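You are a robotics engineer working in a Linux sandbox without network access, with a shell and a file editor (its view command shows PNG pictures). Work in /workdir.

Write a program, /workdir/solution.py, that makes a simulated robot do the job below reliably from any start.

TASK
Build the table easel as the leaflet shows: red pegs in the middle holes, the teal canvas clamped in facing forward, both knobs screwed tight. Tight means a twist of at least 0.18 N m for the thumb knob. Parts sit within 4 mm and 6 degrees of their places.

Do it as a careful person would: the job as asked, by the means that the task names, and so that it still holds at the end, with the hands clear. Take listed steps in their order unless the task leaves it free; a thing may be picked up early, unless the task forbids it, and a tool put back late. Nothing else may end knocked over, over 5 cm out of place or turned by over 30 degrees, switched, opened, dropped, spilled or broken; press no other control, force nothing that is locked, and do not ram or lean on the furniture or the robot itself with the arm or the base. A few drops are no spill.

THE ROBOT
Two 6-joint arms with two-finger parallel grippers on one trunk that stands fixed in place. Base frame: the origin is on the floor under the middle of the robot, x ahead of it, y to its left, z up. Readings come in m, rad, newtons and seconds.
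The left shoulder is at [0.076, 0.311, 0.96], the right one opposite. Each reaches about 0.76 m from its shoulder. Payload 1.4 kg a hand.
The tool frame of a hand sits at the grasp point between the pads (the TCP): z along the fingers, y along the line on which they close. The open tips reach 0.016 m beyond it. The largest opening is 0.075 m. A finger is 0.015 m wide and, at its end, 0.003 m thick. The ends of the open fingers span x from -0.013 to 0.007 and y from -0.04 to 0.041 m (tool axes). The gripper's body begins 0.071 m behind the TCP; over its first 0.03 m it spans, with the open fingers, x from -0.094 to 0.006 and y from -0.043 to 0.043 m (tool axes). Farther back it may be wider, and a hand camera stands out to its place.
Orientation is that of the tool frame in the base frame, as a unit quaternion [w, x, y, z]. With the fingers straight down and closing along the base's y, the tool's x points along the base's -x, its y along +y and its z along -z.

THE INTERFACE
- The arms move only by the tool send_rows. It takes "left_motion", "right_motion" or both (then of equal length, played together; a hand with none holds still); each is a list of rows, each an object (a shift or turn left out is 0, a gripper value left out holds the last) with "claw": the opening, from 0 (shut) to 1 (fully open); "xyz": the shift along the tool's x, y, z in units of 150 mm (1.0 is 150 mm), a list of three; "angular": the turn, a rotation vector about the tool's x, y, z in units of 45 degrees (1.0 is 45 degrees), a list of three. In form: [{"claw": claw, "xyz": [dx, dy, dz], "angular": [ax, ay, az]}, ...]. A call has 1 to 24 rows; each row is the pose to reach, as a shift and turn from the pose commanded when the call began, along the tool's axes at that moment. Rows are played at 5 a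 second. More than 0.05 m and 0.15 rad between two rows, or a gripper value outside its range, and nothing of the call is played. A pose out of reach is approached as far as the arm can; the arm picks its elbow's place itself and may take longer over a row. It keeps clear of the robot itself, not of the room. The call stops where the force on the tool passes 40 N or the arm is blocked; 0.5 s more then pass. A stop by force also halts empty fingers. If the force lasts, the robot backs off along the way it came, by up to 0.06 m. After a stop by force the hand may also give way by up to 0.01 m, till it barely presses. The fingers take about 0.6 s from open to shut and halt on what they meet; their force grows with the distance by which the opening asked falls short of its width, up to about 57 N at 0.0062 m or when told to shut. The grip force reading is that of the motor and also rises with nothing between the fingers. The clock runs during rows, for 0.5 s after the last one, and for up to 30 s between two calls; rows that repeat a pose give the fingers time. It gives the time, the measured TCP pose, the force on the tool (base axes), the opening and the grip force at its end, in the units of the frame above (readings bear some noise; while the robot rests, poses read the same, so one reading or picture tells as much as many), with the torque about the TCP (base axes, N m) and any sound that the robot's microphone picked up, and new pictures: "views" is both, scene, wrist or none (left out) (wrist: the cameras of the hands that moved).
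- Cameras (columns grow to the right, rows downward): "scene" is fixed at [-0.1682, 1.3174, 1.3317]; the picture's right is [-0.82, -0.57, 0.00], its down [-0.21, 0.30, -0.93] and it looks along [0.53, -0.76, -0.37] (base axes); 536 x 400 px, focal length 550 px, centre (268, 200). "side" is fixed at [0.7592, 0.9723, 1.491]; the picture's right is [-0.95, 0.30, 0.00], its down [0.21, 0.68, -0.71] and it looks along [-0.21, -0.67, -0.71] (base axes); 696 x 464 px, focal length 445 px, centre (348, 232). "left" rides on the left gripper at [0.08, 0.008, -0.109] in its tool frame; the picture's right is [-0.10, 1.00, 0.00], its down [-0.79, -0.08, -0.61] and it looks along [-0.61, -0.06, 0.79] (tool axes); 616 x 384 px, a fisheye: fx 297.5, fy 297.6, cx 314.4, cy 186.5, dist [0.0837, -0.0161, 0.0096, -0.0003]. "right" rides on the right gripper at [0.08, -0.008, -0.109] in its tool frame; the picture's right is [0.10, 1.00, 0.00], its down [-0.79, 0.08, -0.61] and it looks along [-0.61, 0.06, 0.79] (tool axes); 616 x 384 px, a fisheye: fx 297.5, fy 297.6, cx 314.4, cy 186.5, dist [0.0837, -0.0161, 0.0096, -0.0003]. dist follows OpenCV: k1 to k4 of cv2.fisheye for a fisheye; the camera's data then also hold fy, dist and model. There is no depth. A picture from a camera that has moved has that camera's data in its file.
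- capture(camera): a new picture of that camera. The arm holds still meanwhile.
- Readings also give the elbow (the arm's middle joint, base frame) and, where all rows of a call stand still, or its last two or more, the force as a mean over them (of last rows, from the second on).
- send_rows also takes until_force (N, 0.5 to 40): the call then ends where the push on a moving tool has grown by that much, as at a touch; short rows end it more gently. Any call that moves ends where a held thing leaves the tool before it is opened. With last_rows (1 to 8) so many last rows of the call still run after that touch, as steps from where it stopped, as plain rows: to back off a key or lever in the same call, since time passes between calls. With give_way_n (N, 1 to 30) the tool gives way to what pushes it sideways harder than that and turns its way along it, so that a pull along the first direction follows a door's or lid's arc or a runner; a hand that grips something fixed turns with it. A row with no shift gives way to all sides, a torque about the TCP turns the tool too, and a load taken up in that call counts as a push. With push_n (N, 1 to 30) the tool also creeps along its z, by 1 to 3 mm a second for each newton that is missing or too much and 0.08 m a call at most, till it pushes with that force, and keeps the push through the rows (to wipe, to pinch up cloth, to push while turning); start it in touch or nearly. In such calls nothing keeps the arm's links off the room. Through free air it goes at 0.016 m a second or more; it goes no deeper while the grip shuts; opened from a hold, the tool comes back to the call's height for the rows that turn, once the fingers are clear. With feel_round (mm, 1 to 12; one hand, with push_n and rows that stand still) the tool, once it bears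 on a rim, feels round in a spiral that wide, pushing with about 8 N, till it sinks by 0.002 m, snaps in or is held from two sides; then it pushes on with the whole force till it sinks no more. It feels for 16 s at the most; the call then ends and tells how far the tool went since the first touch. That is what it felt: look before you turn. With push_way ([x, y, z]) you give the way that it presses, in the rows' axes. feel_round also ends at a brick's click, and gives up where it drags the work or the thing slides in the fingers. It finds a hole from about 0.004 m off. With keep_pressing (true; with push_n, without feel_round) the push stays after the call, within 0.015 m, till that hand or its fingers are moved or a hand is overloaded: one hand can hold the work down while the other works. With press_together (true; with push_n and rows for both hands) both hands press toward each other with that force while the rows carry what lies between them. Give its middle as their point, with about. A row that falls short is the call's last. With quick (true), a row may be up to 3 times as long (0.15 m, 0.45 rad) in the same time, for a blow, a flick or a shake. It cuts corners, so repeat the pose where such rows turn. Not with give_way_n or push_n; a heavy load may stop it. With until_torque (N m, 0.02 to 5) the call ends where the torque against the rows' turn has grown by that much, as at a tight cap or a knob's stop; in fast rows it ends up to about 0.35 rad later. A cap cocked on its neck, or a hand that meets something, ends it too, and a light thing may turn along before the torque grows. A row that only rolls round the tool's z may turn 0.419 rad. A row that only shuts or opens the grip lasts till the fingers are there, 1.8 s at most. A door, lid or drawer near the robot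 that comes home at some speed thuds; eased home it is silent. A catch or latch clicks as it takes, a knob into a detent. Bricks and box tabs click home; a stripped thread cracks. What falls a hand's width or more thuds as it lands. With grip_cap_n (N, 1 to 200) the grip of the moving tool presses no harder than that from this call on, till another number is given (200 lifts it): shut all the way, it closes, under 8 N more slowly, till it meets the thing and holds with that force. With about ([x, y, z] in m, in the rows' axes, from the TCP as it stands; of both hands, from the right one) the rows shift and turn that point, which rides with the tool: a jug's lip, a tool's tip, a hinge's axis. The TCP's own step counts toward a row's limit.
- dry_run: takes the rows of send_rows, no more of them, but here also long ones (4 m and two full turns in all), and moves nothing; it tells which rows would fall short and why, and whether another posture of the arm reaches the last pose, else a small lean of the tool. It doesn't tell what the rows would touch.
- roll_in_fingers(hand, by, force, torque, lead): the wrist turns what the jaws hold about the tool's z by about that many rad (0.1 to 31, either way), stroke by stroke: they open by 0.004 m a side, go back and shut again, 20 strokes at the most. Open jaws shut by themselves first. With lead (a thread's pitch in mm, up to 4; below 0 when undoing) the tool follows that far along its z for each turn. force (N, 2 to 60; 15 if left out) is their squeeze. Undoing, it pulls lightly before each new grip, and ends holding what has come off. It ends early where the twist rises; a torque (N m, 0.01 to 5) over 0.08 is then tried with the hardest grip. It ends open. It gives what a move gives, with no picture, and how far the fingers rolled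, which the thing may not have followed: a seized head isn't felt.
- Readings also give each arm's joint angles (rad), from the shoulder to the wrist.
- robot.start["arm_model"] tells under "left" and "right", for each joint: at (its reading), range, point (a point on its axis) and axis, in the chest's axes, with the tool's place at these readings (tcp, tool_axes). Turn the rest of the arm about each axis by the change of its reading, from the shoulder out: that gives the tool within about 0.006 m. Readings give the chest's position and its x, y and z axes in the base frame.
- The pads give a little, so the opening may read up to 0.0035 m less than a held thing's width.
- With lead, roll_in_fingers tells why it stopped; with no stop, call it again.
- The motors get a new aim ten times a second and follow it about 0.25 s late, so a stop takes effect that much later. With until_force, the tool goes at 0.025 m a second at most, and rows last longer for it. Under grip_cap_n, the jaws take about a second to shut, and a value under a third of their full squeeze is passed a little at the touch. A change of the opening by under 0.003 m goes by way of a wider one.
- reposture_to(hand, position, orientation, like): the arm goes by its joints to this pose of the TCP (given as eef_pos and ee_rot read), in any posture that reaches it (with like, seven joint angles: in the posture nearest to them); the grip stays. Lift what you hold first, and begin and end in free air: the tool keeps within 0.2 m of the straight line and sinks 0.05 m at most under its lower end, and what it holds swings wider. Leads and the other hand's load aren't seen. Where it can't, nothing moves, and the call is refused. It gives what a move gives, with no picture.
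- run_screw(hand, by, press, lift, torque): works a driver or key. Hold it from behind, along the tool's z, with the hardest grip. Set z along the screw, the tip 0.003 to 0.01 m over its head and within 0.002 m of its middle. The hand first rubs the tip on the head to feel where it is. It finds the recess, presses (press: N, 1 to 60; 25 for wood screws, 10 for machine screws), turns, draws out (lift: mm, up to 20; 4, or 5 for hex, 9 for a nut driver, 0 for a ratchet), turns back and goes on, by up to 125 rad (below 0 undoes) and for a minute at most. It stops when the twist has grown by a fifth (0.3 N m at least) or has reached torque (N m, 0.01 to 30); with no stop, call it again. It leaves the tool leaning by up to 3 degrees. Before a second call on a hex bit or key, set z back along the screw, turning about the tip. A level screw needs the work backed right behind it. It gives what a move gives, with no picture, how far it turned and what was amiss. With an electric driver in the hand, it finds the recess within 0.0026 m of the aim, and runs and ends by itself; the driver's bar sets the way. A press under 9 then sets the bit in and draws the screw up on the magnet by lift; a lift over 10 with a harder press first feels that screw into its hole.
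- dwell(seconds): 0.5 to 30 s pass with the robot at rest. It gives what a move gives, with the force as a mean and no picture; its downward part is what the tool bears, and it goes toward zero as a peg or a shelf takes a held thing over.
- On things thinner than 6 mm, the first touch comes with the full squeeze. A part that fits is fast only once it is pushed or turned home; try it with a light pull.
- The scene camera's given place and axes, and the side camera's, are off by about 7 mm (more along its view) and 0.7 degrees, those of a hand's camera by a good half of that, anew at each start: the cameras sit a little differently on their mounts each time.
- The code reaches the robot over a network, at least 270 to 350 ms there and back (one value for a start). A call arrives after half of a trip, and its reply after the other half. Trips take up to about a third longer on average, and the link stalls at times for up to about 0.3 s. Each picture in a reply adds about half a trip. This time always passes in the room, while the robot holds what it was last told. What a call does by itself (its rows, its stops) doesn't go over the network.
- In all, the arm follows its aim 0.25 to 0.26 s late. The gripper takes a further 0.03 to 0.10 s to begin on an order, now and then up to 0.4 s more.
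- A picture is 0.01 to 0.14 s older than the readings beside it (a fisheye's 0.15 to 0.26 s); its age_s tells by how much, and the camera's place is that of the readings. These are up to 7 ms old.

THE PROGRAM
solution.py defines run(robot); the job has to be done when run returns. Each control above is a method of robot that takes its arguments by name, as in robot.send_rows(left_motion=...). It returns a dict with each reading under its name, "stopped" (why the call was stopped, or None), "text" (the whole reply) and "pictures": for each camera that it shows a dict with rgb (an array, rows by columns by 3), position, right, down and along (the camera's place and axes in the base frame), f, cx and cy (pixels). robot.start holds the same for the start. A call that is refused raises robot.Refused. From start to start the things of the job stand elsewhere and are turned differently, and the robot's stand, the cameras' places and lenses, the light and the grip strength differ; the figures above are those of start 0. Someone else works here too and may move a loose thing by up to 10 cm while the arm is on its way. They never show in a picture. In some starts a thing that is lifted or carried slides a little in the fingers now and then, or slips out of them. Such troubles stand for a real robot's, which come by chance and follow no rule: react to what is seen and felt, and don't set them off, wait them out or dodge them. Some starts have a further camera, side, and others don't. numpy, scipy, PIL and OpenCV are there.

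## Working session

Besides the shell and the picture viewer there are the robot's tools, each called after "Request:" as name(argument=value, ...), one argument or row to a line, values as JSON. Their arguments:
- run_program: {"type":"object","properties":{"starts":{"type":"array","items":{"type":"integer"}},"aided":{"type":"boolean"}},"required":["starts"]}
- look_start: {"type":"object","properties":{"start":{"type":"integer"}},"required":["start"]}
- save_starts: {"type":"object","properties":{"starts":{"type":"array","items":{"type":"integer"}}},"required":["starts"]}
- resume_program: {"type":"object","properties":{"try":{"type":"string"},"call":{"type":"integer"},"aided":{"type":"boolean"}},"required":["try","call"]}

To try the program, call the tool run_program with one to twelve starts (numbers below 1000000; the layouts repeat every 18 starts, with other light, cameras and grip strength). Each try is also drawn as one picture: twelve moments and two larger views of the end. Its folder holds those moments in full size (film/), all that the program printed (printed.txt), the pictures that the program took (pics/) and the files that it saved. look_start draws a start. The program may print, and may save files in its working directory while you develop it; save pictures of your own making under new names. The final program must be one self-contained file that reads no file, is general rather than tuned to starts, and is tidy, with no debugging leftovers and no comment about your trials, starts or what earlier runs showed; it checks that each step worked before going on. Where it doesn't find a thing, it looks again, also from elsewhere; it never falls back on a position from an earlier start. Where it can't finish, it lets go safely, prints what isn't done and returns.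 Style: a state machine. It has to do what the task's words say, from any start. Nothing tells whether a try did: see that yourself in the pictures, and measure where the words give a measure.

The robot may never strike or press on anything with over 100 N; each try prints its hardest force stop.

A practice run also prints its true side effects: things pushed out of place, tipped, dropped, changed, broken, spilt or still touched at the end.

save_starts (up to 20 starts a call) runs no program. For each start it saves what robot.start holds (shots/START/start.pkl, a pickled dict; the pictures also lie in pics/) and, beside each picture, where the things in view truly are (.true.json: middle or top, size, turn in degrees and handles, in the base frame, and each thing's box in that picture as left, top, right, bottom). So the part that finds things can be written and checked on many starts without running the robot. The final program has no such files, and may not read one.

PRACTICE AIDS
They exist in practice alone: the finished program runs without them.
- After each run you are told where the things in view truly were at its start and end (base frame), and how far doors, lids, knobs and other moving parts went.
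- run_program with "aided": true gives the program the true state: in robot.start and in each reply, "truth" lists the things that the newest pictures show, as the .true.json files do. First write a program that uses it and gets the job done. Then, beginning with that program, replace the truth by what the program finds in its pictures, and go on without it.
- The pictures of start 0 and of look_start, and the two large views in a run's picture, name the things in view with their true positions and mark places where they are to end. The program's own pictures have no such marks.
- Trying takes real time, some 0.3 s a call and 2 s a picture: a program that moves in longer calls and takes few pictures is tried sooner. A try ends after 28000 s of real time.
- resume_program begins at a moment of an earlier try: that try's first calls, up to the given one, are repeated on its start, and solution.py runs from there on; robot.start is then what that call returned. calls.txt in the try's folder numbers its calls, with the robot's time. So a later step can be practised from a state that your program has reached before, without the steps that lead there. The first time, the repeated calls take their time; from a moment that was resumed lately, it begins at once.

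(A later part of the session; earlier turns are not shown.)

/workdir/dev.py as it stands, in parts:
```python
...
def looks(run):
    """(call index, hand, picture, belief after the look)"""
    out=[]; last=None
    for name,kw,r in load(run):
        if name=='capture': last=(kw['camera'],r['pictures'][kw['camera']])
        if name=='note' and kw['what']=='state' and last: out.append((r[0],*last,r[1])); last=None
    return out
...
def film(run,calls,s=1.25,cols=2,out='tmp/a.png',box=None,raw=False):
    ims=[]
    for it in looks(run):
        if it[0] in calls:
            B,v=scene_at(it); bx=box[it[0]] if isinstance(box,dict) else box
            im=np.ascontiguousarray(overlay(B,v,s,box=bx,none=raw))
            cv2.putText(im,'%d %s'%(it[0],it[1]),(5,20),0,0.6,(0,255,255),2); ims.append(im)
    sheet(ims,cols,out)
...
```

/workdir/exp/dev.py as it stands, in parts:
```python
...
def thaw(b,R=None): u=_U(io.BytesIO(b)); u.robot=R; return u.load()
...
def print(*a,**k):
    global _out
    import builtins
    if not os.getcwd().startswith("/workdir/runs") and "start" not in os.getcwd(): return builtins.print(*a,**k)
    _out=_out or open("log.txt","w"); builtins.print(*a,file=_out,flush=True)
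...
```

```bash
cd /workdir; ls runs | tail -8; cat f.sh; grep -n -A22 "Traceback" runs/021*117*/log.txt | head -60; cat src/m_pushing.py
```

```text
020_start97
020_start99
021_start108
021_start109
021_start110
021_start113
021_start115
021_start117
#!/bin/bash
grep -v "^ adv\|^seen\|^lined\|^ in\|  slid \|opening\|grip miss\|in hand\|turned\|^released\|entered\|== CHOOSE\|misplacement\|== CHECK\|  look \|cand \|teal\|^ ring" $@
848:Traceback (most recent call last):
849-  File "solution.py", line 2977, in run
850-    state = getattr(self, state.name.lower())()
851-  File "solution.py", line 3118, in sweep
852-    uses = sorted((Hold(push.arm, push.pusher.grasp, np.eye(4), max(push.worth, 0) + 0.4) for push in pushes),
853-                  key=lambda hold: -hold.worth)
854-  File "solution.py", line 3118, in <genexpr>
855-    uses = sorted((Hold(push.arm, push.pusher.grasp, np.eye(4), max(push.worth, 0) + 0.4) for push in pushes),
856-                   ~~~~^^^^^^^^^^^^^^^^^^^^^^^^^^^^^^^^^^^^^^^^^^^^^^^^^^^^^^^^^^^^^^^^^^
857-  File "solution.py", line 1670, in __init__
858-    self.T, self.gap = spin @ grasp.T, FAR
859-                              ^^^^^^^
860-AttributeError: 'NoneType' object has no attribute 'T'
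861-
862-== RECOVER knob 8 call 793 t 1938 cpu 384
863-== CHOOSE knob 8 call 793 t 1938 cpu 384
864-== SWEEP knob 8 call 793 t 1938 cpu 384
865-  far [('knob', array([ 717.0,   58.9,  750.0]))]
866-   plan knob 1 [5 1] to 722 78 -0 worth 0.41
867-Trouble while trying to push a part to where a hand can take it: 'NoneType' object has no attribute 'T'
868:Traceback (most recent call last):
869-  File "solution.py", line 2977, in run
870-    state = getattr(self, state.name.lower())()
871-  File "solution.py", line 3118, in sweep
872-    uses = sorted((Hold(push.arm, push.pusher.grasp, np.eye(4), max(push.worth, 0) + 0.4) for push in pushes),
873-                  key=lambda hold: -hold.worth)
874-  File "solution.py", line 3118, in <genexpr>
875-    uses = sorted((Hold(push.arm, push.pusher.grasp, np.eye(4), max(push.worth, 0) + 0.4) for push in pushes),
876-                   ~~~~^^^^^^^^^^^^^^^^^^^^^^^^^^^^^^^^^^^^^^^^^^^^^^^^^^^^^^^^^^^^^^^^^^
877-  File "solution.py", line 1670, in __init__
878-    self.T, self.gap = spin @ grasp.T, FAR
879-                              ^^^^^^^
880-AttributeError: 'NoneType' object has no attribute 'T'
881-
882-== RECOVER knob 8 call 793 t 1938 cpu 384
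883-== CHOOSE knob 8 call 793 t 1938 cpu 384
884-== SWEEP knob 8 call 793 t 1938 cpu 384
885-  far [('knob', array([ 717.0,   58.9,  750.0]))]
886-   plan knob 1 [5 1] to 722 78 -0 worth 0.41
887-Trouble while trying to push a part to where a hand can take it: 'NoneType' object has no attribute 'T'
888:Traceback (most recent call last):
889-  File "solution.py", line 2977, in run
890-    state = getattr(self, state.name.lower())()
891-  File "solution.py", line 3118, in sweep
892-    uses = sorted((Hold(push.arm, push.pusher.grasp, np.eye(4), max(push.worth, 0) + 0.4) for push in pushes),
893-                  key=lambda hold: -hold.worth)
894-  File "solution.py", line 3118, in <genexpr>
895-    uses = sorted((Hold(push.arm, push.pusher.grasp, np.eye(4), max(push.worth, 0) + 0.4) for push in pushes),
896-                   ~~~~^^^^^^^^^^^^^^^^^^^^^^^^^^^^^^^^^^^^^^^^^^^^^^^^^^^^^^^^^^^^^^^^^^
897-  File "solution.py", line 1670, in __init__
898-    self.T, self.gap = spin @ grasp.T, FAR
899-                              ^^^^^^^
900-AttributeError: 'NoneType' object has no attribute 'T'
901-
902-== RECOVER knob 8 call 793 t 1938 cpu 384
903-== CHOOSE knob 8 call 793 t 1938 cpu 384
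904-== SWEEP knob 8 call 793 t 1938 cpu 384
905-  far [('knob', array([ 717.0,   58.9,  750.0]))]
906-   plan knob 1 [5 1] to 722 78 -0 worth 0.41
907-Trouble while trying to push a part to where a hand can take it: 'NoneType' object has no attribute 'T'
from l_screwing import *

# ---------------------------------------------------------------- pushing things along the table

STRIDE, STRIDES = 0.01, 10
STAND_OFF = 0.007
STICK_GRASPS = [g for z in (0.22, 0.19, 0.16)
                for g in grasps(vec(0, 0, z), EX, EY, (30, 15, 0, -15, -30), 0.005, 0.020)
                if g.T[2, 0] < 0]


def planar(points):
    """Points on the table as complex numbers."""
    return points[..., 0] + 1j * points[..., 1]


def spatial(z, height=0.0):
    return np.stack([np.real(z), np.imag(z), np.full(np.shape(z), height)], -1)


def ground_poses(z, u):
    """Poses on the table from places and headings."""
    poses = np.tile(np.eye(4), np.shape(z) + (1, 1))
    poses[..., :3, :3], poses[..., :3, 3] = axis_turns(2, np.angle(u)), spatial(z, TABLE_Z)
    return poses


def ground_of(body):
    T = laid_flat(body, body.pose) @ inv(LYING[body.kind])
    return planar(T[:3, 3]), planar(T[:3, 0])


class Pushes:
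    """The pushes that a lying thing can be given, and the places and headings that they take it
    to, stride by stride, all in its own frame. A push off its middle turns it."""

    def __init__(self, kind):
        shape = SHAPES[kind]
        points = planar(apply(LYING[kind], shape.probes))
        self.outline = planar(thinned(apply(LYING[kind], shape.probes)[:, :2]))
        centre = planar(apply(LYING[kind], vec(0, 0, 0.008) if kind == "peg" else shape.middle))
        count, rows = 24 if kind in ("knob", "cup") else 4, []
        for way in np.exp(2j * np.pi * np.arange(count) / count):
            extent = (points - centre) / way
            for share in (-0.8, -0.4, 0, 0.4, 0.8) if extent.imag.max() > 0.05 else (0,):
                rows.append((way * (extent.real.min() + 1j * share * extent.imag.max()), way))
        contact, self.ways = np.array(rows).T
        self.contacts, z, u, track = centre + contact, centre, 1, []
        for _ in range(STRIDES):
            arm = u * contact
            spin = STRIDE * (arm.conj() * self.ways).imag / (np.abs(arm) ** 2 + 0.8 * shape.radius ** 2)
            z, u = z + STRIDE * self.ways - 1j * spin * arm, u * np.exp(1j * spin)
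            track.append((z - u * centre, u))
        self.places, self.headings = np.transpose(track, (1, 2, 0))
        self.tips = self.contacts[:, None] + self.ways[:, None] * (STRIDE * np.arange(STRIDES + 1) - 0.016)
        self.sticking = np.abs(np.angle(self.headings)) < rad(32)
        self.openers = self.sticking.copy()

    def first_of(self, belief, body, worth_at, pusher, most):
        """The first of a few pushes that take the body to where it is worth something, as its
        number and its strides; None if there are no such pushes."""
        grid = clearance_map(belief.placed([body, *belief.riders(body), *belief.arms.values()]))

        def room(z):
            return clearance_at(grid, z.real, z.imag)

        z, u = (np.array([value]) for value in ground_of(body))
        needed = min(0.008, room(z + u * self.outline).min() - 0.002)
        cost, first, seen = np.zeros(1), None, []
        for _ in range(most):
            z, u = z[:, None, None], u[:, None, None]
            Z, U, tips = z + u * self.places, u * self.headings, z + u * self.tips
            gaps = room(Z[..., None] + U[..., None] * self.outline).min(-1)
            free = (room(tips) > 0.017) & (np.abs(tips - planar(arm_base(pusher.arm.hand))) < pusher.reach)
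            free = free[..., :1] & free[..., 1:] & (gaps > needed) & (belief.table.depth(spatial(Z, TABLE_Z)) < -0.06)
            n, m, k = np.nonzero(np.cumprod(free & (self.openers if first is None else self.sticking), -1))
            tolls = np.cumsum(STRIDE * (1 + 3 * np.clip(1 - gaps / 0.02, 0, 1)), -1)
            cost, first = cost[n] + 0.1 + tolls[n, m, k], np.c_[m, k] if first is None else first[n]
            z, u = Z[n, m, k], U[n, m, k]
            keys = np.round(z / 0.012) + 1000 * np.round(np.angle(u) / 0.2)
            order = np.argsort(cost)
            keep = order[np.unique(keys[order], return_index=True)[1]]
            keep = belief.random.permutation(keep[~np.isin(keys[keep], seen)])[:1200]
            z, u, cost, first, seen = z[keep], u[keep], cost[keep], first[keep], np.r_[seen, keys[keep]]
            if not len(z):
                return None
            worth = worth_at(ground_poses(z, u) @ LYING[body.kind])
            if worth.max() > 0:
                best = np.argmax(np.where(worth > 0, worth - 2 * cost, -np.inf))
                print("   plan", body.kind, _ + 1, first[best], "to %.0f %.0f %.0f" % (z[best].real * 1e3, z[best].imag * 1e3, np.degrees(np.angle(u[best]))), "worth %.2f" % worth[best])  #D
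                return first[best]
        return None


def pick_worth(kind, poses, obstacles, least_gap):
    """For each pose of a lying part, by how much a hand is at ease picking it up there."""
    opening = opening_for(GRASPS[kind][0].width, 0.01)
    tools, costs = map(np.array, zip(*[(tool, grasp.cost) for grasp in GRASPS[kind]
                                       for tool in level_tools(kind, grasp)]))
    usable = hand_gaps(poses[0] @ tools, opening, [], True) > 0.004
    tools, costs = poses[:, None] @ tools[usable], costs[usable]
    worth = ease(np.maximum(*(nominal_spare(hand, tools) for hand in HANDS))) - costs
    result = np.full(len(poses), -1.0)
    for best in np.argsort(-worth, axis=1).T[:12:2]:
        k = np.flatnonzero((worth[np.arange(len(poses)), best] > 0.6) & (result <= 0))
        gaps = np.min([shape_gap(shape, tools[k, best[k]], still, T, 0.02) for still, T in obstacles
                       for shape in (jaws(round(opening * 1000)), PALM, CAMERA)], axis=0)
        result[k] = np.where(gaps > least_gap, worth[k, best[k]] - 0.6 + 15 * (gaps - least_gap), -1)
    return result


class Pusher:
    """What an arm pushes with: an upright in this grasp, or else its shut fingers."""

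    def __init__(self, arm, grasp=None):
        self.arm, self.grasp = arm, grasp
        self.shape, self.local = (SHAPES["upright"], inv(grasp.T)) if grasp else (jaws(0), np.eye(4))
        self.reach = 0.82 if grasp else 0.705

    def stances(self, point, way):
        """Poses of the tool that have the tip at this point of the table, each with its cost."""
        out, found = unit((point - arm_base(self.arm.hand)) * vec(1, 1, 0)), []
        if self.grasp:
            for lean, quarter in itertools.product(rad((0, 10, 20, 30)), range(4)):
                up = EZ * np.cos(lean) - out * np.sin(lean)
                T = frame(point, up, np.cross(np.cross(EZ, way), up)) @ turn(EZ, quarter * np.pi / 2)
                found.append((T @ shift(0, 0, -0.005), 0.8 * abs(up @ way) + 0.3 * lean + 0.1 * (quarter % 2)))
        else:
            for tilt, roll in itertools.product(rad((15, 30, 42, 52)), rad((-45, 0, 45))):
                T = frame(point, out * np.sin(tilt) - EZ * np.cos(tilt), np.cross(EZ, out)) @ turn(EZ, roll)
                found.append((T @ shift(0, 0, 0.003 - TIP_REACH), 0.1 * abs(roll)))
        poses, costs = map(np.array, zip(*found))
        poses[:, 2, 3] += (0.0025 if self.grasp else 0.005) - lowest(self.shape, poses)
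        return poses @ inv(self.local), costs


class Push:
    """One push of a body. tool is the pose in which the pusher first touches it, or None if the
    arm cannot make the push."""

    def __init__(self, belief, body, pushes, number, stride, pusher):
        self.belief, self.body, self.pusher, self.arm = belief, body, pusher, pusher.arm
        z, u = ground_of(body)
        self.start, self.way = body.middle, spatial(u * pushes.ways[number])
        self.length, self.worth, self.tool = STRIDE * (stride + 1), -1.0, None
        self.motion = (ground_poses(z + u * pushes.places[number, stride], u * pushes.headings[number, stride])
                       @ inv(ground_poses(z, u)))
        self.moving = [body] + belief.riders(body)
        tools, costs = pusher.stances(spatial(z + u * pushes.contacts[number], TABLE_Z), self.way)
        reachable = self.arm.solve(tools)[1] > 0
        for tool, cost in zip(tools[reachable], costs[reachable]):
            worth, tool = self.judge(tool)
            if worth > 0 and (self.tool is None or worth - cost > self.worth):
                self.worth, self.tool = worth - cost, tool

    def path(self, tool):
        """The tool's poses: over the start, at the start, at the end and over the end."""
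        before, rise = -STAND_OFF * self.way, 0.035 * EZ
        return np.array([moved(tool, step) for step in (
            before + rise, before, self.length * self.way, self.length * self.way + before + rise)])

    def judge(self, tool):
        pusher, body = self.pusher, self.body
        tools = np.array([moved(tool, -back * self.way) for back in np.arange(0, 0.04, 0.001)])
        tool = tools[np.argmax(shape_gap(pusher.shape, tools @ pusher.local, body.shape, body.pose, 0.01) > 0)]
        Q, spare = self.arm.solve(self.path(tool))
        if spare.min() < 0.08:
            return -1.0, tool
        load = pusher.grasp and (pusher.shape, pusher.local)
        opening = pusher.grasp.width if pusher.grasp else 0.0
        rest = self.belief.placed(self.moving + list(self.belief.arms.values()))
        Q = np.vstack([Q, np.linspace(Q[1], Q[2], 5)[1:-1]])
        hand_gap = Room(self.arm, opening, rest).gaps(Q, True).min()
        if hand_gap < (0.012 if load else 0.006):
            return -1.0, tool
        gap = min(Room(self.arm, opening, rest, load).gaps(Q, True).min(),
                  Room(self.arm, opening, placed_as(self.moving), load).gaps(Q[:2], True).min() + 0.002)
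        return (float(ease(spare.min())) - 20 * (FAR - hand_gap) if gap > 0.005 else -1.0), tool

    def make(self, hands):
        """Come down behind the body, push it while the other hand watches, and see where it is."""
        arm, body, belief = self.arm, self.body, self.belief
        stick, watcher = belief.held(arm), arm
        hands.go(arm, self.path(self.tool)[0], speed=0.12, opening=None if stick else 0.0)
        if stick:
            hands.look(arm, stick)
            ends = [self.start, apply(self.motion, self.start)]
            if hands.watch(hands.other(arm), ends, [body, stick], self.path(self.tool)):
                watcher = hands.other(arm)
        for k in (0, 1, 1):
            fit = hands.look(watcher, body)
            if fit.lines > 10 and fit.quality < NO_FIT or norm(body.middle - self.start) > 0.015:
                hands.lose(body, "is not where it was")
            hands.hover(arm, self.path(self.corrected())[k])
        print("  push", body.kind, arm.hand, self.way * 10, "%.0f" % (self.length * 1e3), body.middle * 1e3, tr(hands.robot.last, body.kind))  #D
        path = self.path(self.corrected())
        poses = [self.motion @ b.pose for b in self.moving]
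        try:
            hands.glide(arm, path[2], 0.003)
        finally:
            for b, T in zip(self.moving, poses):
                belief.put(b, None, T, ON_TABLE + self.length * vec(0.1, 0.1, 0, 0, 0, 2))
        hands.glide(arm, moved(path[2], -STAND_OFF * self.way), 0.003)
        hands.line(arm, path[3])
        if hands.look(watcher, body).quality < FAIR_FIT:
            body.missed = LOST
        print("  pushed", body.middle * 1e3, "off", delta(poses[0], body.pose), tr(hands.robot.last, body.kind), stick and delta(self.pusher.local, stick.local))  #D

    def corrected(self):
        """The tool's first touch, with the body and the stick as they have now been seen."""
        stick, tool = self.belief.held(self.arm), moved(self.tool, self.body.middle - self.start)
        if stick:
            return moved(tool, (tool @ self.pusher.local)[:3, 3] - (tool @ stick.local)[:3, 3])
        return tool


def next_push(belief, body, pushers, worth_at, most=6):
    """The next of up to so many pushes that bring the body to where it is worth something, once
    for each of these pushers of one arm that can make it."""
    pushes = Pushes(body.kind)
    for _ in range(8):
        first = pushes.first_of(belief, body, worth_at, pushers[0], most)
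        if first is None:
            break
        stride = min(first[1], 2) if "block" in body.kind else first[1]
        options = [Push(belief, body, pushes, first[0], stride, pusher) for pusher in pushers]
        options = [push for push in options if push.tool is not None]
        if options:
            return options
        pushes.openers[first[0], first[1] // 2:] = False
    return []
```

```bash
cd /workdir; sed -n 1,260p runs/021_start110/log.txt | grep -v "cand \|teal\|^ adv\|^ ring" | cut -c1-210 | sed -n 12,140p
```

```text
  in hand change [  -0.7    1.7   -0.1    0.5    0.3   -0.5]
== CHOOSE upright 0 call 35 t 97 cpu 52
== SWEEP upright 0 call 35 t 97 cpu 52
  far [('canvas', array([ 676.2,  -69.7,  797.0])), ('knob', array([ 742.1, -107.8,  750.0]))]
   plan canvas block 2 [7 1] to 653 -78 -76 worth 3.27
  look l 38 lea 0.57/38 upr 0.84/60
  look r 40 foo 0.98/19 upr 0.92/104 can 0.82/78 can 0.93/64 rai 0.99/88 peg 0.93/28 peg 0.97/26 kno 0.90/34
  look r 42 foo 0.93/23 upr 0.88/100 can 0.83/80 can 0.93/65 rai 0.98/89 peg 0.97/28 peg 0.96/26 kno 0.87/34
  look r 44 foo 0.86/21 upr 0.75/89 can 0.83/80 can 0.95/64 rai 0.98/89 peg 0.94/28 peg 0.97/26 kno 0.89/34
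  push canvas block left [ -10.0   -0.2    0.0] 20 [ 677.7  -71.2  753.0] [([0.664, -0.068, 0.753], -89.0, 0)]
  look r 49 foo 0.88/19 upr 0.89/90 can 0.88/80 can 0.92/66 rai 0.99/89 peg 0.97/28 peg 0.94/26 kno 0.89/34
  pushed [ 666.9  -72.0  753.0] off [  -2.3    1.5    0.0    0.0   -0.0   -0.1] [([0.653, -0.069, 0.753], -82.0, 0)] [   0.3   -0.1    1.4    0.2   -0.1   -0.1]
== CHOOSE upright 0 call 49 t 135 cpu 58
== SWEEP upright 0 call 49 t 135 cpu 58
  far [('canvas', array([ 667.8,  -71.9,  796.9])), ('knob', array([ 742.6, -107.9,  750.0]))]
   plan canvas block 1 [7 2] to 650 -79 -73 worth 3.11
  look l 52 lea 0.57/35 upr 0.82/61
  look r 54 upr 0.91/93 can 0.96/61 can 0.96/72 rai 1.00/41 peg 0.82/57 cup 0.89/11 peg 0.96/33
  look r 56 upr 0.85/98 can 0.95/61 can 0.96/70 rai 1.00/40 peg 0.83/57 cup 0.91/11 peg 0.95/33
  look r 58 upr 0.74/66 can 0.96/61 can 0.94/66 rai 1.00/41 peg 0.84/57 cup 0.92/11 peg 0.95/33
  push canvas block left [  -9.9   -1.3    0.0] 30 [ 666.8  -71.8  753.0] [([0.653, -0.069, 0.753], -82.0, 0)]
  look r 63 upr 0.85/89 can 0.95/59 can 0.96/67 rai 1.00/40 peg 0.83/57 cup 0.96/10 peg 0.93/33
  pushed [ 651.2  -74.6  753.0] off [  -3.1    2.7   -0.0    0.0    0.0   -0.4] [([0.638, -0.071, 0.753], -73.0, 0)] [   0.5   -0.6    0.6   -0.1   -0.2    0.3]
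== CHOOSE upright 0 call 63 t 173 cpu 62
== SWEEP upright 0 call 63 t 173 cpu 62
  far [('knob', array([ 742.6, -108.0,  750.0]))]
   plan knob 2 [6 9] to 719 79 -0 worth 0.49
   plan knob 2 [7 8] to 719 79 -0 worth 0.49
   plan knob 2 [5 9] to 723 67 -0 worth 0.22
   plan knob 3 [6 3] to 722 109 -0 worth 0.52
   plan knob 3 [5 1] to 722 108 -0 worth 0.52
   plan knob 3 [3 0] to 724 96 -0 worth 0.49
   plan knob 3 [4 0] to 722 97 -0 worth 0.51
   plan knob 3 [7 3] to 718 97 -0 worth 0.52
   plan knob 3 [19  4] to 726 -298 -0 worth 0.50
  look l 66 foo 0.92/153 lea 0.74/86 led 0.93/105 upr 0.95/82 upr 0.92/61
  look l 72 foo 0.89/154 lea 0.83/89 led 0.90/105 upr 0.96/77 upr 0.93/80
== CHOOSE upright 0 call 72 t 203 cpu 70
== SWEEP upright 0 call 72 t 203 cpu 70
  far [('knob', array([ 742.6, -108.0,  750.0]))]
   plan knob 3 [19  9] to 737 -321 -0 worth 0.52
  take upright 1.04 left 23 skew 0 [ 397.3  -57.9  747.0]
  look l 74 foo 0.66/103 lea 0.76/79 led 0.93/140 upr 0.87/137 upr 0.97/139 cla 0.81/147
  look l 76 foo 0.61/79 lea 0.78/76 led 0.91/136 upr 0.85/129 upr 0.97/150 cla 0.78/130
  grip miss [  -0.8    0.3    1.6    0.1   -0.4    0.1]
  opening 19.1
  look l 81 foo 0.69/109 lea 0.66/72 led 0.92/138 upr 0.86/154 upr 0.80/130 cla 0.78/138
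  in hand change [   0.1    1.2   -1.0    0.6    0.0   -0.4]
  look l 83 upr 0.83/129 can 0.89/65 can 0.74/52 rai 0.98/102 peg 0.81/30 peg 0.90/27
  look l 89 upr 0.97/135 can 0.92/66 can 0.72/61 rai 0.87/83 peg 0.79/27 peg 0.91/28
== CHOOSE upright 0 call 89 t 245 cpu 78
== SWEEP upright 0 call 89 t 245 cpu 78
  far [('knob', array([ 742.6, -108.0,  750.0]))]
   plan knob 3 [19  5] to 723 -297 -0 worth 0.48
  take upright 1.39 right 55 skew 0 
  look r 93 upr 0.93/101 can 0.83/80 can 0.91/46 rai 1.00/38 peg 0.88/45 cup 0.93/10 peg 0.97/32 kno 0.53/25
  look r 95 upr 0.93/100 can 0.74/73 can 0.91/39 rai 1.00/48 peg 0.84/37 cup 0.97/6 peg 0.92/34 kno 0.55/18
  grip miss [   1.4    0.2   -0.5    0.1    0.1   -0.1]
  opening 19.3
  look r 99 upr 0.89/68 can 0.70/74 can 0.91/42 rai 1.00/52 peg 0.86/42 peg 0.95/33 kno 0.13/37
  in hand change [   0.6    0.7   -0.1   -0.1   -0.2   -0.3]
== CHOOSE upright 0 call 99 t 272 cpu 83
== SWEEP upright 0 call 99 t 272 cpu 83
  far [('knob', array([ 742.6, -107.9,  750.0]))]
   plan knob 3 [19  9] to 737 -320 -0 worth 0.52
  look r 102 lea 0.58/70 upr 0.84/68
  look r 103 lea 0.58/69 upr 0.81/69
  look r 105 lea 0.55/70 upr 0.82/69
  look r 107 lea 0.57/36 upr 0.80/54 can 0.59/61
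  push knob right [   2.6   -9.7    0.0] 100 [ 742.6 -107.9  750.0] [([0.486, -0.251, 0.75], 6.0, 0), ([0.73, -0.102, 0.75], 158.0, 0)]
  look r 113 lea 0.30/39 upr 0.86/70
  pushed [ 768.5 -204.5  750.0] off [   0.0    0.0    0.0    0.0    0.0    0.0] [([0.486, -0.251, 0.75], 6.0, 0), ([0.771, -0.181, 0.75], 168.0, 0)] [  -0.5   -0.5    1.3    0.1    0.2    0.0]
== CHOOSE upright 0 call 113 t 312 cpu 88
== SEARCH upright 0 call 113 t 312 cpu 88
  look r 115 upr 0.71/67 can 0.96/20 can 0.91/31 peg 0.97/28
  look r 118 upr 0.76/69 can 0.85/27 can 0.83/32 peg 0.99/29 peg 0.91/26
  look r 120 upr 0.89/69 can 0.90/37 can 0.17/4
  search knob True [ 782.3 -187.3  750.0]  [([0.486, -0.251, 0.75], 6.0, 0), ([0.771, -0.181, 0.75], 168.0, 0)]
== CHOOSE upright 0 call 120 t 333 cpu 94
== SWEEP upright 0 call 120 t 333 cpu 94
  far [('knob', array([ 782.3, -187.3,  750.0]))]
   plan knob 2 [17  6] to 724 -324 0 worth 0.53
   plan knob 2 [16  4] to 731 -327 0 worth 0.53
  look r 122 lea 0.25/38 upr 0.83/69 can 0.69/21
  look l 125 foo 0.77/26 upr 0.84/145 can 0.62/40 can 0.62/45 rai 0.97/83 peg 0.94/54 peg 0.92/14 peg 0.92/19 kno 0.80/27
  look l 127 foo 0.77/26 upr 0.85/144 can 0.61/41 can 0.65/42 rai 0.96/86 peg 0.95/54 peg 0.92/13 peg 0.91/19 kno 0.92/27
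  look l 129 foo 0.78/26 upr 0.80/146 can 0.62/41 can 0.62/41 rai 0.96/86 peg 0.93/54 peg 0.90/12 peg 0.89/18 kno 0.86/27
  push knob right [  -5.0   -8.7    0.0] 50 [ 783.1 -187.1  750.0] [([0.486, -0.251, 0.75], 6.0, 0), ([0.771, -0.181, 0.75], 168.0, 0)]
  look l 135 foo 0.79/24 upr 0.90/128 can 0.62/42 can 0.65/38 rai 0.96/87 peg 0.95/55 peg 0.91/10 peg 0.89/18 kno 0.87/28
  pushed [ 758.8 -231.0  750.0] off [   0.7   -0.7   -0.0   -0.0   -0.0    0.0] [([0.486, -0.251, 0.75], 6.0, 0), ([0.747, -0.226, 0.75], 160.0, 0)] [  -0.1    0.2    0.1    0.1    0.0    0.1]
== CHOOSE upright 0 call 135 t 375 cpu 101
== SWEEP upright 0 call 135 t 375 cpu 101
  far [('knob', array([ 758.8, -231.0,  750.0]))]
   plan knob 1 [17  9] to 733 -328 0 worth 0.53
   plan knob 1 [15  6] to 709 -281 0 worth 0.43
  look r 139 lea 0.44/68 upr 0.86/69
  look l 142 foo 0.00/10 upr 0.42/139 can 0.05/58 can 0.00/10 rai 0.03/99 peg 0.02/89 peg 0.07/12 peg 0.00/16 kno 0.04/26
Trouble while trying to push a part to where a hand can take it: the knob is not where it was
   at lose:2136 < make:2894 < sweep:3123
== RECOVER upright 0 call 142 t 399 cpu 106
== CHOOSE upright 0 call 142 t 399 cpu 106
== SEARCH upright 0 call 142 t 399 cpu 106
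  look r 146 upr 0.90/67 peg 0.96/30 cup 0.97/15
  look l 150 foo 0.89/130 can 0.57/29 can 0.64/39
  look r 154 upr 0.81/69 can 0.91/24 can 0.84/34
  search knob True [ 759.7 -229.1  750.0]  [([0.486, -0.251, 0.75], 6.0, 0), ([0.747, -0.226, 0.75], 160.0, 0)]
== CHOOSE upright 0 call 154 t 444 cpu 113
== SWEEP upright 0 call 154 t 444 cpu 113
  far [('knob', array([ 759.7, -229.1,  750.0]))]
   plan knob 1 [16  8] to 715 -307 0 worth 0.53
  look r 156 lea 0.41/39 upr 0.83/69 can 0.69/12
  look l 159 upr 0.52/139 can 0.05/37 can 0.00/41 rai 0.02/90 peg 0.01/83 peg 0.00/18 kno 0.01/24 kno 0.00/26
Trouble while trying to push a part to where a hand can take it: the knob is not where it was
   at lose:2136 < make:2894 < sweep:3123
== RECOVER upright 0 call 159 t 460 cpu 117
== CHOOSE upright 0 call 159 t 460 cpu 117
== SEARCH upright 0 call 159 t 460 cpu 117
  look r 163 foo 0.91/50 lea 0.71/104 upr 0.79/68 can 0.91/16 can 0.91/59 rai 0.92/79
  look r 165 foo 0.92/132 lea 0.75/92 upr 0.97/53 rai 1.00/52 peg 0.95/64 kno 0.77/29
  look l 169 foo 0.99/64 can 0.93/62 can 0.89/64 rai 0.94/62 cup 0.97/23
  search rail True [ 480.3  -78.2  746.0]  [([0.467, -0.076, 0.746], -41.0, 0)]
== CHOOSE upright 0 call 169 t 497 cpu 124
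== SEARCH upright 0 call 169 t 497 cpu 124
  look r 173 upr 0.79/64
  look r 175 lea 0.64/23 upr 0.83/65 can 0.65/20 can 0.80/5
  look r 178 upr 0.90/68 can 0.91/45 can 0.91/15 rai 0.95/15 peg 0.97/82
  search peg True [ 707.6 -223.6  747.0]  [([0.58, -0.092, 0.747], 128.0, 90), ([0.695, -0.219, 0.747], -95.0, 90)]
== CHOOSE upright 0 call 178 t 525 cpu 130
== SEARCH upright 0 call 178 t 525 cpu 130
```

```bash
cd /workdir; cat src/d_vision.py | sed -n 60,222p
```

```text
        return [part for side, (q, opening) in self.postures.items()
                for part in hand_shapes(opening, belief.arms[side].tool(self.q if side == self.hand else q))]

    def likeness(self, colours):
        """For each pixel, from 0 to 1, how well it fits one of these colours."""
        if colours not in self.likenesses:
            away = np.min([(((self.tints - np.float32(COLOURS[c][0])) / np.float32(COLOURS[c][1]))
                            ** 2).sum(2) for c in colours], axis=0)
            self.likenesses[colours] = np.minimum(2 * np.exp(-0.5 * away), 1)
        return self.likenesses[colours]

    def edge_peaks(self, pixels, normals, reach, colours, inner, outer):
        """Along each normal, the likeliest edges within reach: their offsets and their scores.
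        inner and outer tell whether the side before it has these colours and the side beyond
        it others."""
        steps = np.arange(-reach - 3, reach + 3.01, 0.5)
        line = pixels[:, None] + steps[:, None] * normals[:, None]
        across = normals[:, None, ::-1] * vec(-1, 1)
        before, middle, after = (sample(self.image, line + k * across, cv2.INTER_CUBIC)
                                 for k in (-1.2, 0, 1.2))
        profile = (before + middle + after) / 3
        slope = np.linalg.norm(profile[:, 6:-4] - profile[:, 4:-6], axis=2)
        askew = np.linalg.norm(after - before, axis=2)[:, 5:-5] / 2.4
        strength = (slope - askew) / (profile[:, 5:-5].mean(2) + 30)
        like = sample(self.likeness(colours), line)
        score = np.clip((strength - 0.02) / 0.09, 0, 1)
        score *= 1 - inner[:, None] * 0.85 * (1 - np.maximum(like[:, :-10], like[:, 2:-8]))
        score *= 1 - outer[:, None] * 0.7 * np.minimum(like[:, 10:], like[:, 8:-2])
        a, b, c = slope[:, :-2], slope[:, 1:-1], slope[:, 2:]
        score = np.where((b >= a) & (b > c) & self.inside(line[:, 6:-6], 1), score[:, 1:-1], 0)
        offset = steps[6:-6] + np.clip(0.25 * (a - c) / np.minimum(a - 2 * b + c, -1e-9), -0.5, 0.5)
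        best = np.argsort(-score, axis=1)[:, :2 + int(reach / 6)]
        return np.take_along_axis(offset, best, 1), np.take_along_axis(score, best, 1)


def sample(image, pixels, how=cv2.INTER_LINEAR):
    return cv2.remap(image, pixels.astype(np.float32), None, how, borderMode=cv2.BORDER_REPLICATE)


def camera_pose(picture):
    u, _, vt = np.linalg.svd(np.column_stack([picture[k] for k in ("right", "down", "along")]))
    return pose(u @ vt, picture["position"])


def hidden(eye, points, placed, grown):
    """Which points lie behind one of the placed shapes, given as (shape, pose)."""
    result = np.zeros(len(points), bool)
    rays = points - eye
    lengths = (rays ** 2).sum(1)
    for shape, T in placed:
        toward = apply(T, shape.middle) - eye
        nearest = np.clip(rays @ toward / lengths, 0, 1)[:, None] * rays - toward
        near = np.flatnonzero(((nearest ** 2).sum(1) < (shape.radius + grown) ** 2) & ~result)
        if len(near):
            back = inv(T)
            result[near] = shape.hides(apply(back, eye), apply(back, points[near]), grown)
    return result


# ---------------------------------------------------------------- fitting a shape to a picture's edges

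class Outline:
    """The edges of a placed shape that a camera should see, as short search lines."""

    def __init__(self, view, camera, shape, T, pivot, others, alike):
        to_camera, eye = inv(camera) @ T, camera[:3, 3]
        k, points, outward, contour = shape.edges_seen_from(apply(inv(T), eye))
        seen = apply(to_camera, points)
        pixels = view.project(seen)
        run = (view.project(seen + 1e-5 * shape.tangents[k] @ to_camera[:3, :3].T) - pixels) / 1e-5
        length = np.linalg.norm(run, axis=1) * shape.spacing[k]
        spacing = np.clip(length.sum() / 260, 2.0, 7.0)
        use = np.flatnonzero(shape.lots[k] < length / spacing)
        use = use[~shape.hides(apply(inv(T), eye), shape.points[k[use]], -0.0003)]
        self.whole = len(use)
        use = use[view.inside(pixels[use]) & (seen[use, 2] > 0.015)]
        use = use[~hidden(eye, apply(T, points[use]), others, 0.0015)]
        k, seen, self.pixels, run = k[use], seen[use], pixels[use], run[use]
        points, outward = apply(T, points[use]), outward[use] @ T[:3, :3].T
        normals = run[:, ::-1] * vec(-1, 1) / (np.linalg.norm(run, axis=1, keepdims=True) + 1e-9)
        slope = np.stack([((view.project(seen + 1e-5 * e) - self.pixels) * normals).sum(1)
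                          for e in camera[:3, :3]], 1) / 1e-5
        sign = np.where((slope * outward).sum(1) < 0, -1.0, 1.0)[:, None]
        self.normals, slope = normals * sign, slope * sign
        self.jacobian = np.hstack([slope, np.cross(points - pivot, slope)])
        beyond = eye + 6 * (points + 0.002 * outward - eye)
        self.contour, self.rim = contour[use], shape.rim[k]
        self.free = self.contour & ~hidden(eye, beyond, alike + [(shape, T)], 0.0)
        self.weight = np.where(self.free | self.rim, 1.0, 0.4) * np.minimum(spacing / 4, 1)
        self.scale = np.median(np.linalg.norm(slope, axis=1)) if len(use) else 1.0

    def search(self, view, reach, colours):
        inner = np.where(self.contour | self.rim, 1.0, 0.6)
        self.offsets, self.scores = view.edge_peaks(self.pixels, self.normals, reach, colours,
                                                    inner, self.free * 1.0)

    def agreement(self, motions, blur):
        """For each motion, line and edge found there, how well the moved line meets that edge."""
        misses = (motions @ self.jacobian.T)[..., None] - self.offsets
        return self.scores * np.exp(-0.5 * np.minimum((misses / blur) ** 2, 30))

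    def best_motion(self, start, spread, blurs, random):
        """The likeliest small motion of the shape and its precision; the shape is expected at
        the motion start, with this covariance."""
        prior = np.linalg.inv(spread)

        def worth(motions, blur):
            fit = np.log(0.1 + self.agreement(motions, blur).sum(2)) @ self.weight
            return 0.5 * fit - 0.5 * (((motions - start) @ prior) * (motions - start)).sum(1)

        motions = np.zeros((1, 6))
        if blurs[0] > 1.5:
            draws = random.standard_normal((500, 6)) * random.uniform(0.3, 1.5, (500, 1))
            motions = np.vstack([motions, start + draws @ np.linalg.cholesky(spread).T])
            motions = motions[np.argsort(-worth(motions, blurs[0]))[:10]]
        J = self.jacobian
        for blur in blurs:
            share = self.agreement(motions, blur)
            share *= self.weight[:, None] / (0.1 + share.sum(2, keepdims=True)) / blur ** 2
            precision = (J.T * share.sum(2)[:, None]) @ J
            pull = (share * self.offsets).sum(2) @ J + prior @ start
            motions = np.linalg.solve(precision + prior, pull[..., None])[..., 0]
        best = np.argmax(worth(motions, blurs[-1]))
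        return motions[best], precision[best]


GOOD_FIT, FAIR_FIT, NO_FIT = 0.62, 0.47, 0.27


class Fit:
    """A shape's pose fitted to one picture. motion is how far it went from the expected pose
    (a shift of the pivot and a turn); quality is the share of its outline that was found."""

    def __init__(self, view, camera, shape, T, colours, spread, others, alike, random):
        self.pivot = pivot = apply(T, shape.middle)
        self.motion, self.precision = np.zeros(6), np.zeros((6, 6))
        self.quality = self.evidence = self.lines = self.share = 0.0
        doubt = None
        for _ in range(4):
            step = shift(*(pivot + self.motion[:3])) @ pose(rotation(self.motion[3:])) @ shift(*-pivot)
            outline = Outline(view, camera, shape, step @ T, pivot + self.motion[:3], others, alike)
            if len(outline.pixels) < 8:
                self.quality = self.evidence = self.lines = self.share = 0.0
                return
            J = outline.jacobian
            if doubt is None:
                doubt = np.percentile(np.sqrt(((J @ spread) * J).sum(1)), 80)
            finest = max(0.7, 0.0002 * outline.scale)
            outline.search(view, int(np.clip(2.5 * doubt + 2.5, 3, 45)), colours)
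            blurs = np.geomspace(np.clip(doubt / 2.5, 1.5 * finest, 7), finest, 6)
            motion, self.precision = outline.best_motion(-self.motion, spread, blurs, random)
            self.motion = self.motion + motion
            found = np.minimum(2 * outline.agreement(motion[None], 1.3 * finest)[0].max(1), 1)
            firm = outline.weight * np.where(outline.free | outline.rim, 1.0, 0.4)
            self.quality, self.evidence = found @ firm / firm.sum(), found @ firm
            self.lines, self.share = firm.sum(), len(found) / outline.whole
            doubt = np.percentile(np.abs(J @ motion), 90) / 6
            if doubt < 0.25:
                return

    @property
    def good(self):
        return self.quality > GOOD_FIT and self.evidence > 6
```

```bash
cd /workdir; export OMP_NUM_THREADS=1 OPENBLAS_NUM_THREADS=1; cat > t1.py <<'E'
from dev import *
film('runs/021_start110',[135,142,159,195],s=1.25,cols=2)
for it in looks('runs/021_start110'):
    if it[0] in (125,135,142,159,195):
        B=thaw(it[3]); a=B.arms[it[1]]; print(it[0],it[1],np.degrees(a.q).round(1), it[2].get('age_s'))
E
python3 t1.py; sed -n 1,319p src/f_motion.py | sed -n 150,319p
```

```text
125 left [ -38.7   78.6   27.7   32.9   10.2   94.9] 0.215
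135 left [ -38.8   78.6   28.4   32.3   10.2   94.9] 0.221
142 left [ -44.4   82.9   21.0   40.1   17.2  103.6] 0.209
159 left [ -38.9   81.4   24.7   26.8    0.7  111.2] 0.203
195 left [ -41.5   79.0   33.4    9.6    8.8   35.4] 0.194
def tool_reading(reply, hand):
    w, x, y, z = reply[hand + "_ee_rot"]
    return pose(Rotation.from_quat([x, y, z, w]).as_matrix(), reply[hand + "_eef_pos"])


def give(arm, Q, force, point):
    """By how much the commands must lead the joints for a point of the tool to exert this force."""
    T, places, ways = arm.links(Q)
    levers = (T[..., :3, :] @ np.r_[point, 1])[..., None, :] - places
    return (ways * np.cross(levers, force)).sum(-1) / STIFFNESS


def shaken(Q, strength):
    """These postures with a small shake added, which keeps the joints from sticking."""
    return Q + (strength * (-1) ** np.arange(len(Q)))[:, None] * SHAKE


class Driver:
    """Moves the arms and takes pictures, and keeps the belief's readings up to date."""

    def __init__(self, robot):
        self.robot, start = robot, robot.start
        self.belief = Belief({hand: inv(tool_reading(start, hand)) @ camera_pose(start["pictures"][hand])
                              for hand in HANDS})
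        self.arms = self.belief.arms
        self.read(start)
        for hand, arm in self.arms.items():
            arm.command, arm.lens = tool_reading(start, hand), Lens(start["pictures"][hand])
            arm.aim = arm.q

    def other(self, arm):
        return next(a for a in self.arms.values() if a is not arm)

    def read(self, reply):
        self.reply = reply
        for hand, arm in self.arms.items():
            self.belief.arm_moved(arm, inverse(hand, tool_reading(reply, hand))[0])
            arm.opening = reply[hand + "_opening"]
            arm.force = np.array(reply[hand + "_contact_force"], float)
        return reply

    def picture(self, arm):
        shot = self.robot.capture(camera=arm.hand)["pictures"][arm.hand]
        view = View(self.arms, arm.hand, shot)
        arm.table_colour = view.table_colour
        return view

    def room(self, arm, opening=None):
        """The arm's surroundings as they are believed to be now."""
        held = self.belief.held(arm)
        return Room(arm, arm.opening if opening is None else opening, self.belief.placed(without=[held]),
                    held and (held.shape, held.local), self.other(arm))

    def send(self, arm, poses, opening=None, **options):
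        """Command these poses, one per row."""
        for first in range(0, len(poses), 24):
            rows = []
            for T in poses[first:first + 24]:
                step = inv(arm.command) @ T
                rows.append({"xyz": (step[:3, 3] / 0.15).tolist(),
                             "angular": (rotvec(step) / (np.pi / 4)).tolist()})
                if opening is not None:
                    rows[-1]["claw"] = float(np.clip(opening / FULL_OPENING, 0, 1))
            reply = self.read(self.robot.send_rows(**{arm.hand + "_motion": rows}, **options))
            arm.command = T
            held = self.belief.held(arm)
            if reply["stopped"]:
                self.resume(arm, reply)
            if held and opening is None and arm.opening < 0.004:
                raise Trouble(f"the jaws are empty: the {held.kind} has slipped out")
            if reply["stopped"]:
                raise Stopped(reply["stopped"].split(";")[0])
        return reply

    def resume(self, arm, reply):
        """After a call that ended where it liked, command the pose at which the tool rests."""
        arm.command, arm.aim = tool_reading(reply, arm.hand), arm.q
        try:
            self.read(self.robot.reposture_to(hand=arm.hand, position=list(reply[arm.hand + "_eef_pos"]),
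                                              orientation=list(reply[arm.hand + "_ee_rot"])))
        except self.robot.Refused:
            pass

    def play(self, arm, Q, **options):
        """Command these joint readings, one per row; steps that are too long are divided."""
        Q, held = np.array(Q) + arm.bias - DROOP, self.belief.held(arm)
        if held:
            Q += give(arm, Q, WEIGHT.get(held.kind, 0.0) * EZ, apply(held.local, held.shape.middle))
        Q = np.clip(Q, JOINT_LOW - 0.02, JOINT_HIGH + 0.02)
        poses, last = [], arm.command
        for T in forward(arm.hand, Q):
            distance, angle = apart(last, T)
            n = 1 + int(max(distance / 0.048, angle / 0.145))
            poses += [blend(last, T, (k + 1) / n) for k in range(n)]
            last = T
        return self.send(arm, poses, **options)

    def paced(self, arm, way, speed):
        """Postures along these waypoints, one per row, at up to this speed and gently at the ends."""
        Q = np.vstack([np.linspace(a, b, 2 + int(joint_way(a, b) / 0.004)) for a, b in zip(way, way[1:])])
        T = forward(arm.hand, Q)
        cosines = (np.einsum("nij,nij->n", T[1:, :3, :3], T[:-1, :3, :3]) - 1) / 2
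        rows = np.maximum(np.linalg.norm(np.diff(T[:, :3, 3], axis=0), axis=1) / (0.2 * speed),
                          np.arccos(np.clip(cosines, -1, 1)) / min(0.13, speed))
        rows = np.r_[0, np.cumsum(rows + 1e-9)]
        n = int(rows[-1] + 2.5)
        steps = np.minimum(np.minimum(np.arange(1, n + 1), np.arange(n, 0, -1)) / 2.5, 1)
        at = np.cumsum(steps) / steps.sum() * rows[-1]
        return np.column_stack([np.interp(at, rows, joint) for joint in Q.T])

    def follow(self, arm, way, speed, **options):
        """Go along the waypoints, leading each joint by its friction."""
        Q = self.paced(arm, way, speed)
        lead, leads = np.zeros(6), []
        for step in np.diff(np.vstack([way[0], Q]), axis=0):
            lead = np.clip(lead + 4 * step, -0.7 * STICTION, 0.7 * STICTION)
            leads.append(lead)
        arm.aim = way[-1]
        return self.play(arm, np.vstack([Q + leads, Q[-1] + lead]), **options)

    def travel(self, arm, goal, speed=0.2, opening=None, patience=400):
        """Go to a posture along a clear way. If the arm is stopped, it steps back and tries
        once more, slowly."""
        widest = None if opening is None else max(opening, arm.opening)
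        for last_try in (False, True):
            way = self.room(arm, opening=widest).route(arm.q, goal, self.belief.random, patience)
            if way is None:
                raise Trouble(f"no clear way for the {arm.hand} arm")
            arm.bias, arm.rests = np.zeros(6), 0
            try:
                self.follow(arm, way, 0.08 if last_try else speed, opening=opening)
                return
            except Stopped:
                Q = np.vstack([way[0], self.paced(arm, way, 0.1)])
                here = np.argmin(joint_way(Q, arm.q))
                self.follow(arm, [arm.q, *Q[max(here - 4, 0):here + 1][::-1]], 0.08)
                if last_try:
                    raise

    def straight(self, arm, start, goal, count=None):
        """Postures that take the tool along a straight line."""
        count = count or 2 + int(apart(start, goal)[0] / 0.01)
        return arm.solve(np.array([blend(start, goal, s) for s in np.linspace(0, 1, count)]))[0]

    def line(self, arm, goal, speed=0.06, **options):
        return self.follow(arm, self.straight(arm, arm.tool(), goal), speed, **options)

    def glide(self, arm, goal, step=0.002, shake=1.3, push=None, **options):
        """Go straight to the goal in small, shaken steps, so that friction leaves little of a
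        miss. push is a force and the point of the tool that is to exert it."""
        start = arm.tool(arm.aim)
        distance, angle = apart(start, goal)
        Q = self.straight(arm, start, goal, 2 + int(max(distance / step, angle / 0.02)))[1:]
        arm.aim, tail = Q[-1], shake * vec(1, 1, 0.9, 0.75, 0.55, 0)
        Q = shaken(np.vstack([Q, np.tile(Q[-1], (6, 1))]), np.r_[np.full(len(Q), shake), tail])
        return self.play(arm, Q + (give(arm, Q, *push) if push else 0), **options)

    def hover(self, arm, goal, step=0.004):
        """Glide to a goal in free air, and make up from then on for the sag that shows there."""
        self.glide(arm, goal, step)
        arm.rests = min(arm.rests + 1, 4)
        arm.bias = arm.bias + (arm.aim - arm.q) / (arm.rests + 0.7)

    def relax(self, arm):
        """Stop pressing on whatever the tool touches."""
        arm.aim = arm.q
        self.play(arm, [arm.q, arm.q])

    def jaws_to(self, arm, opening, **options):
        return self.send(arm, [arm.command] * 2, opening, **options)
```

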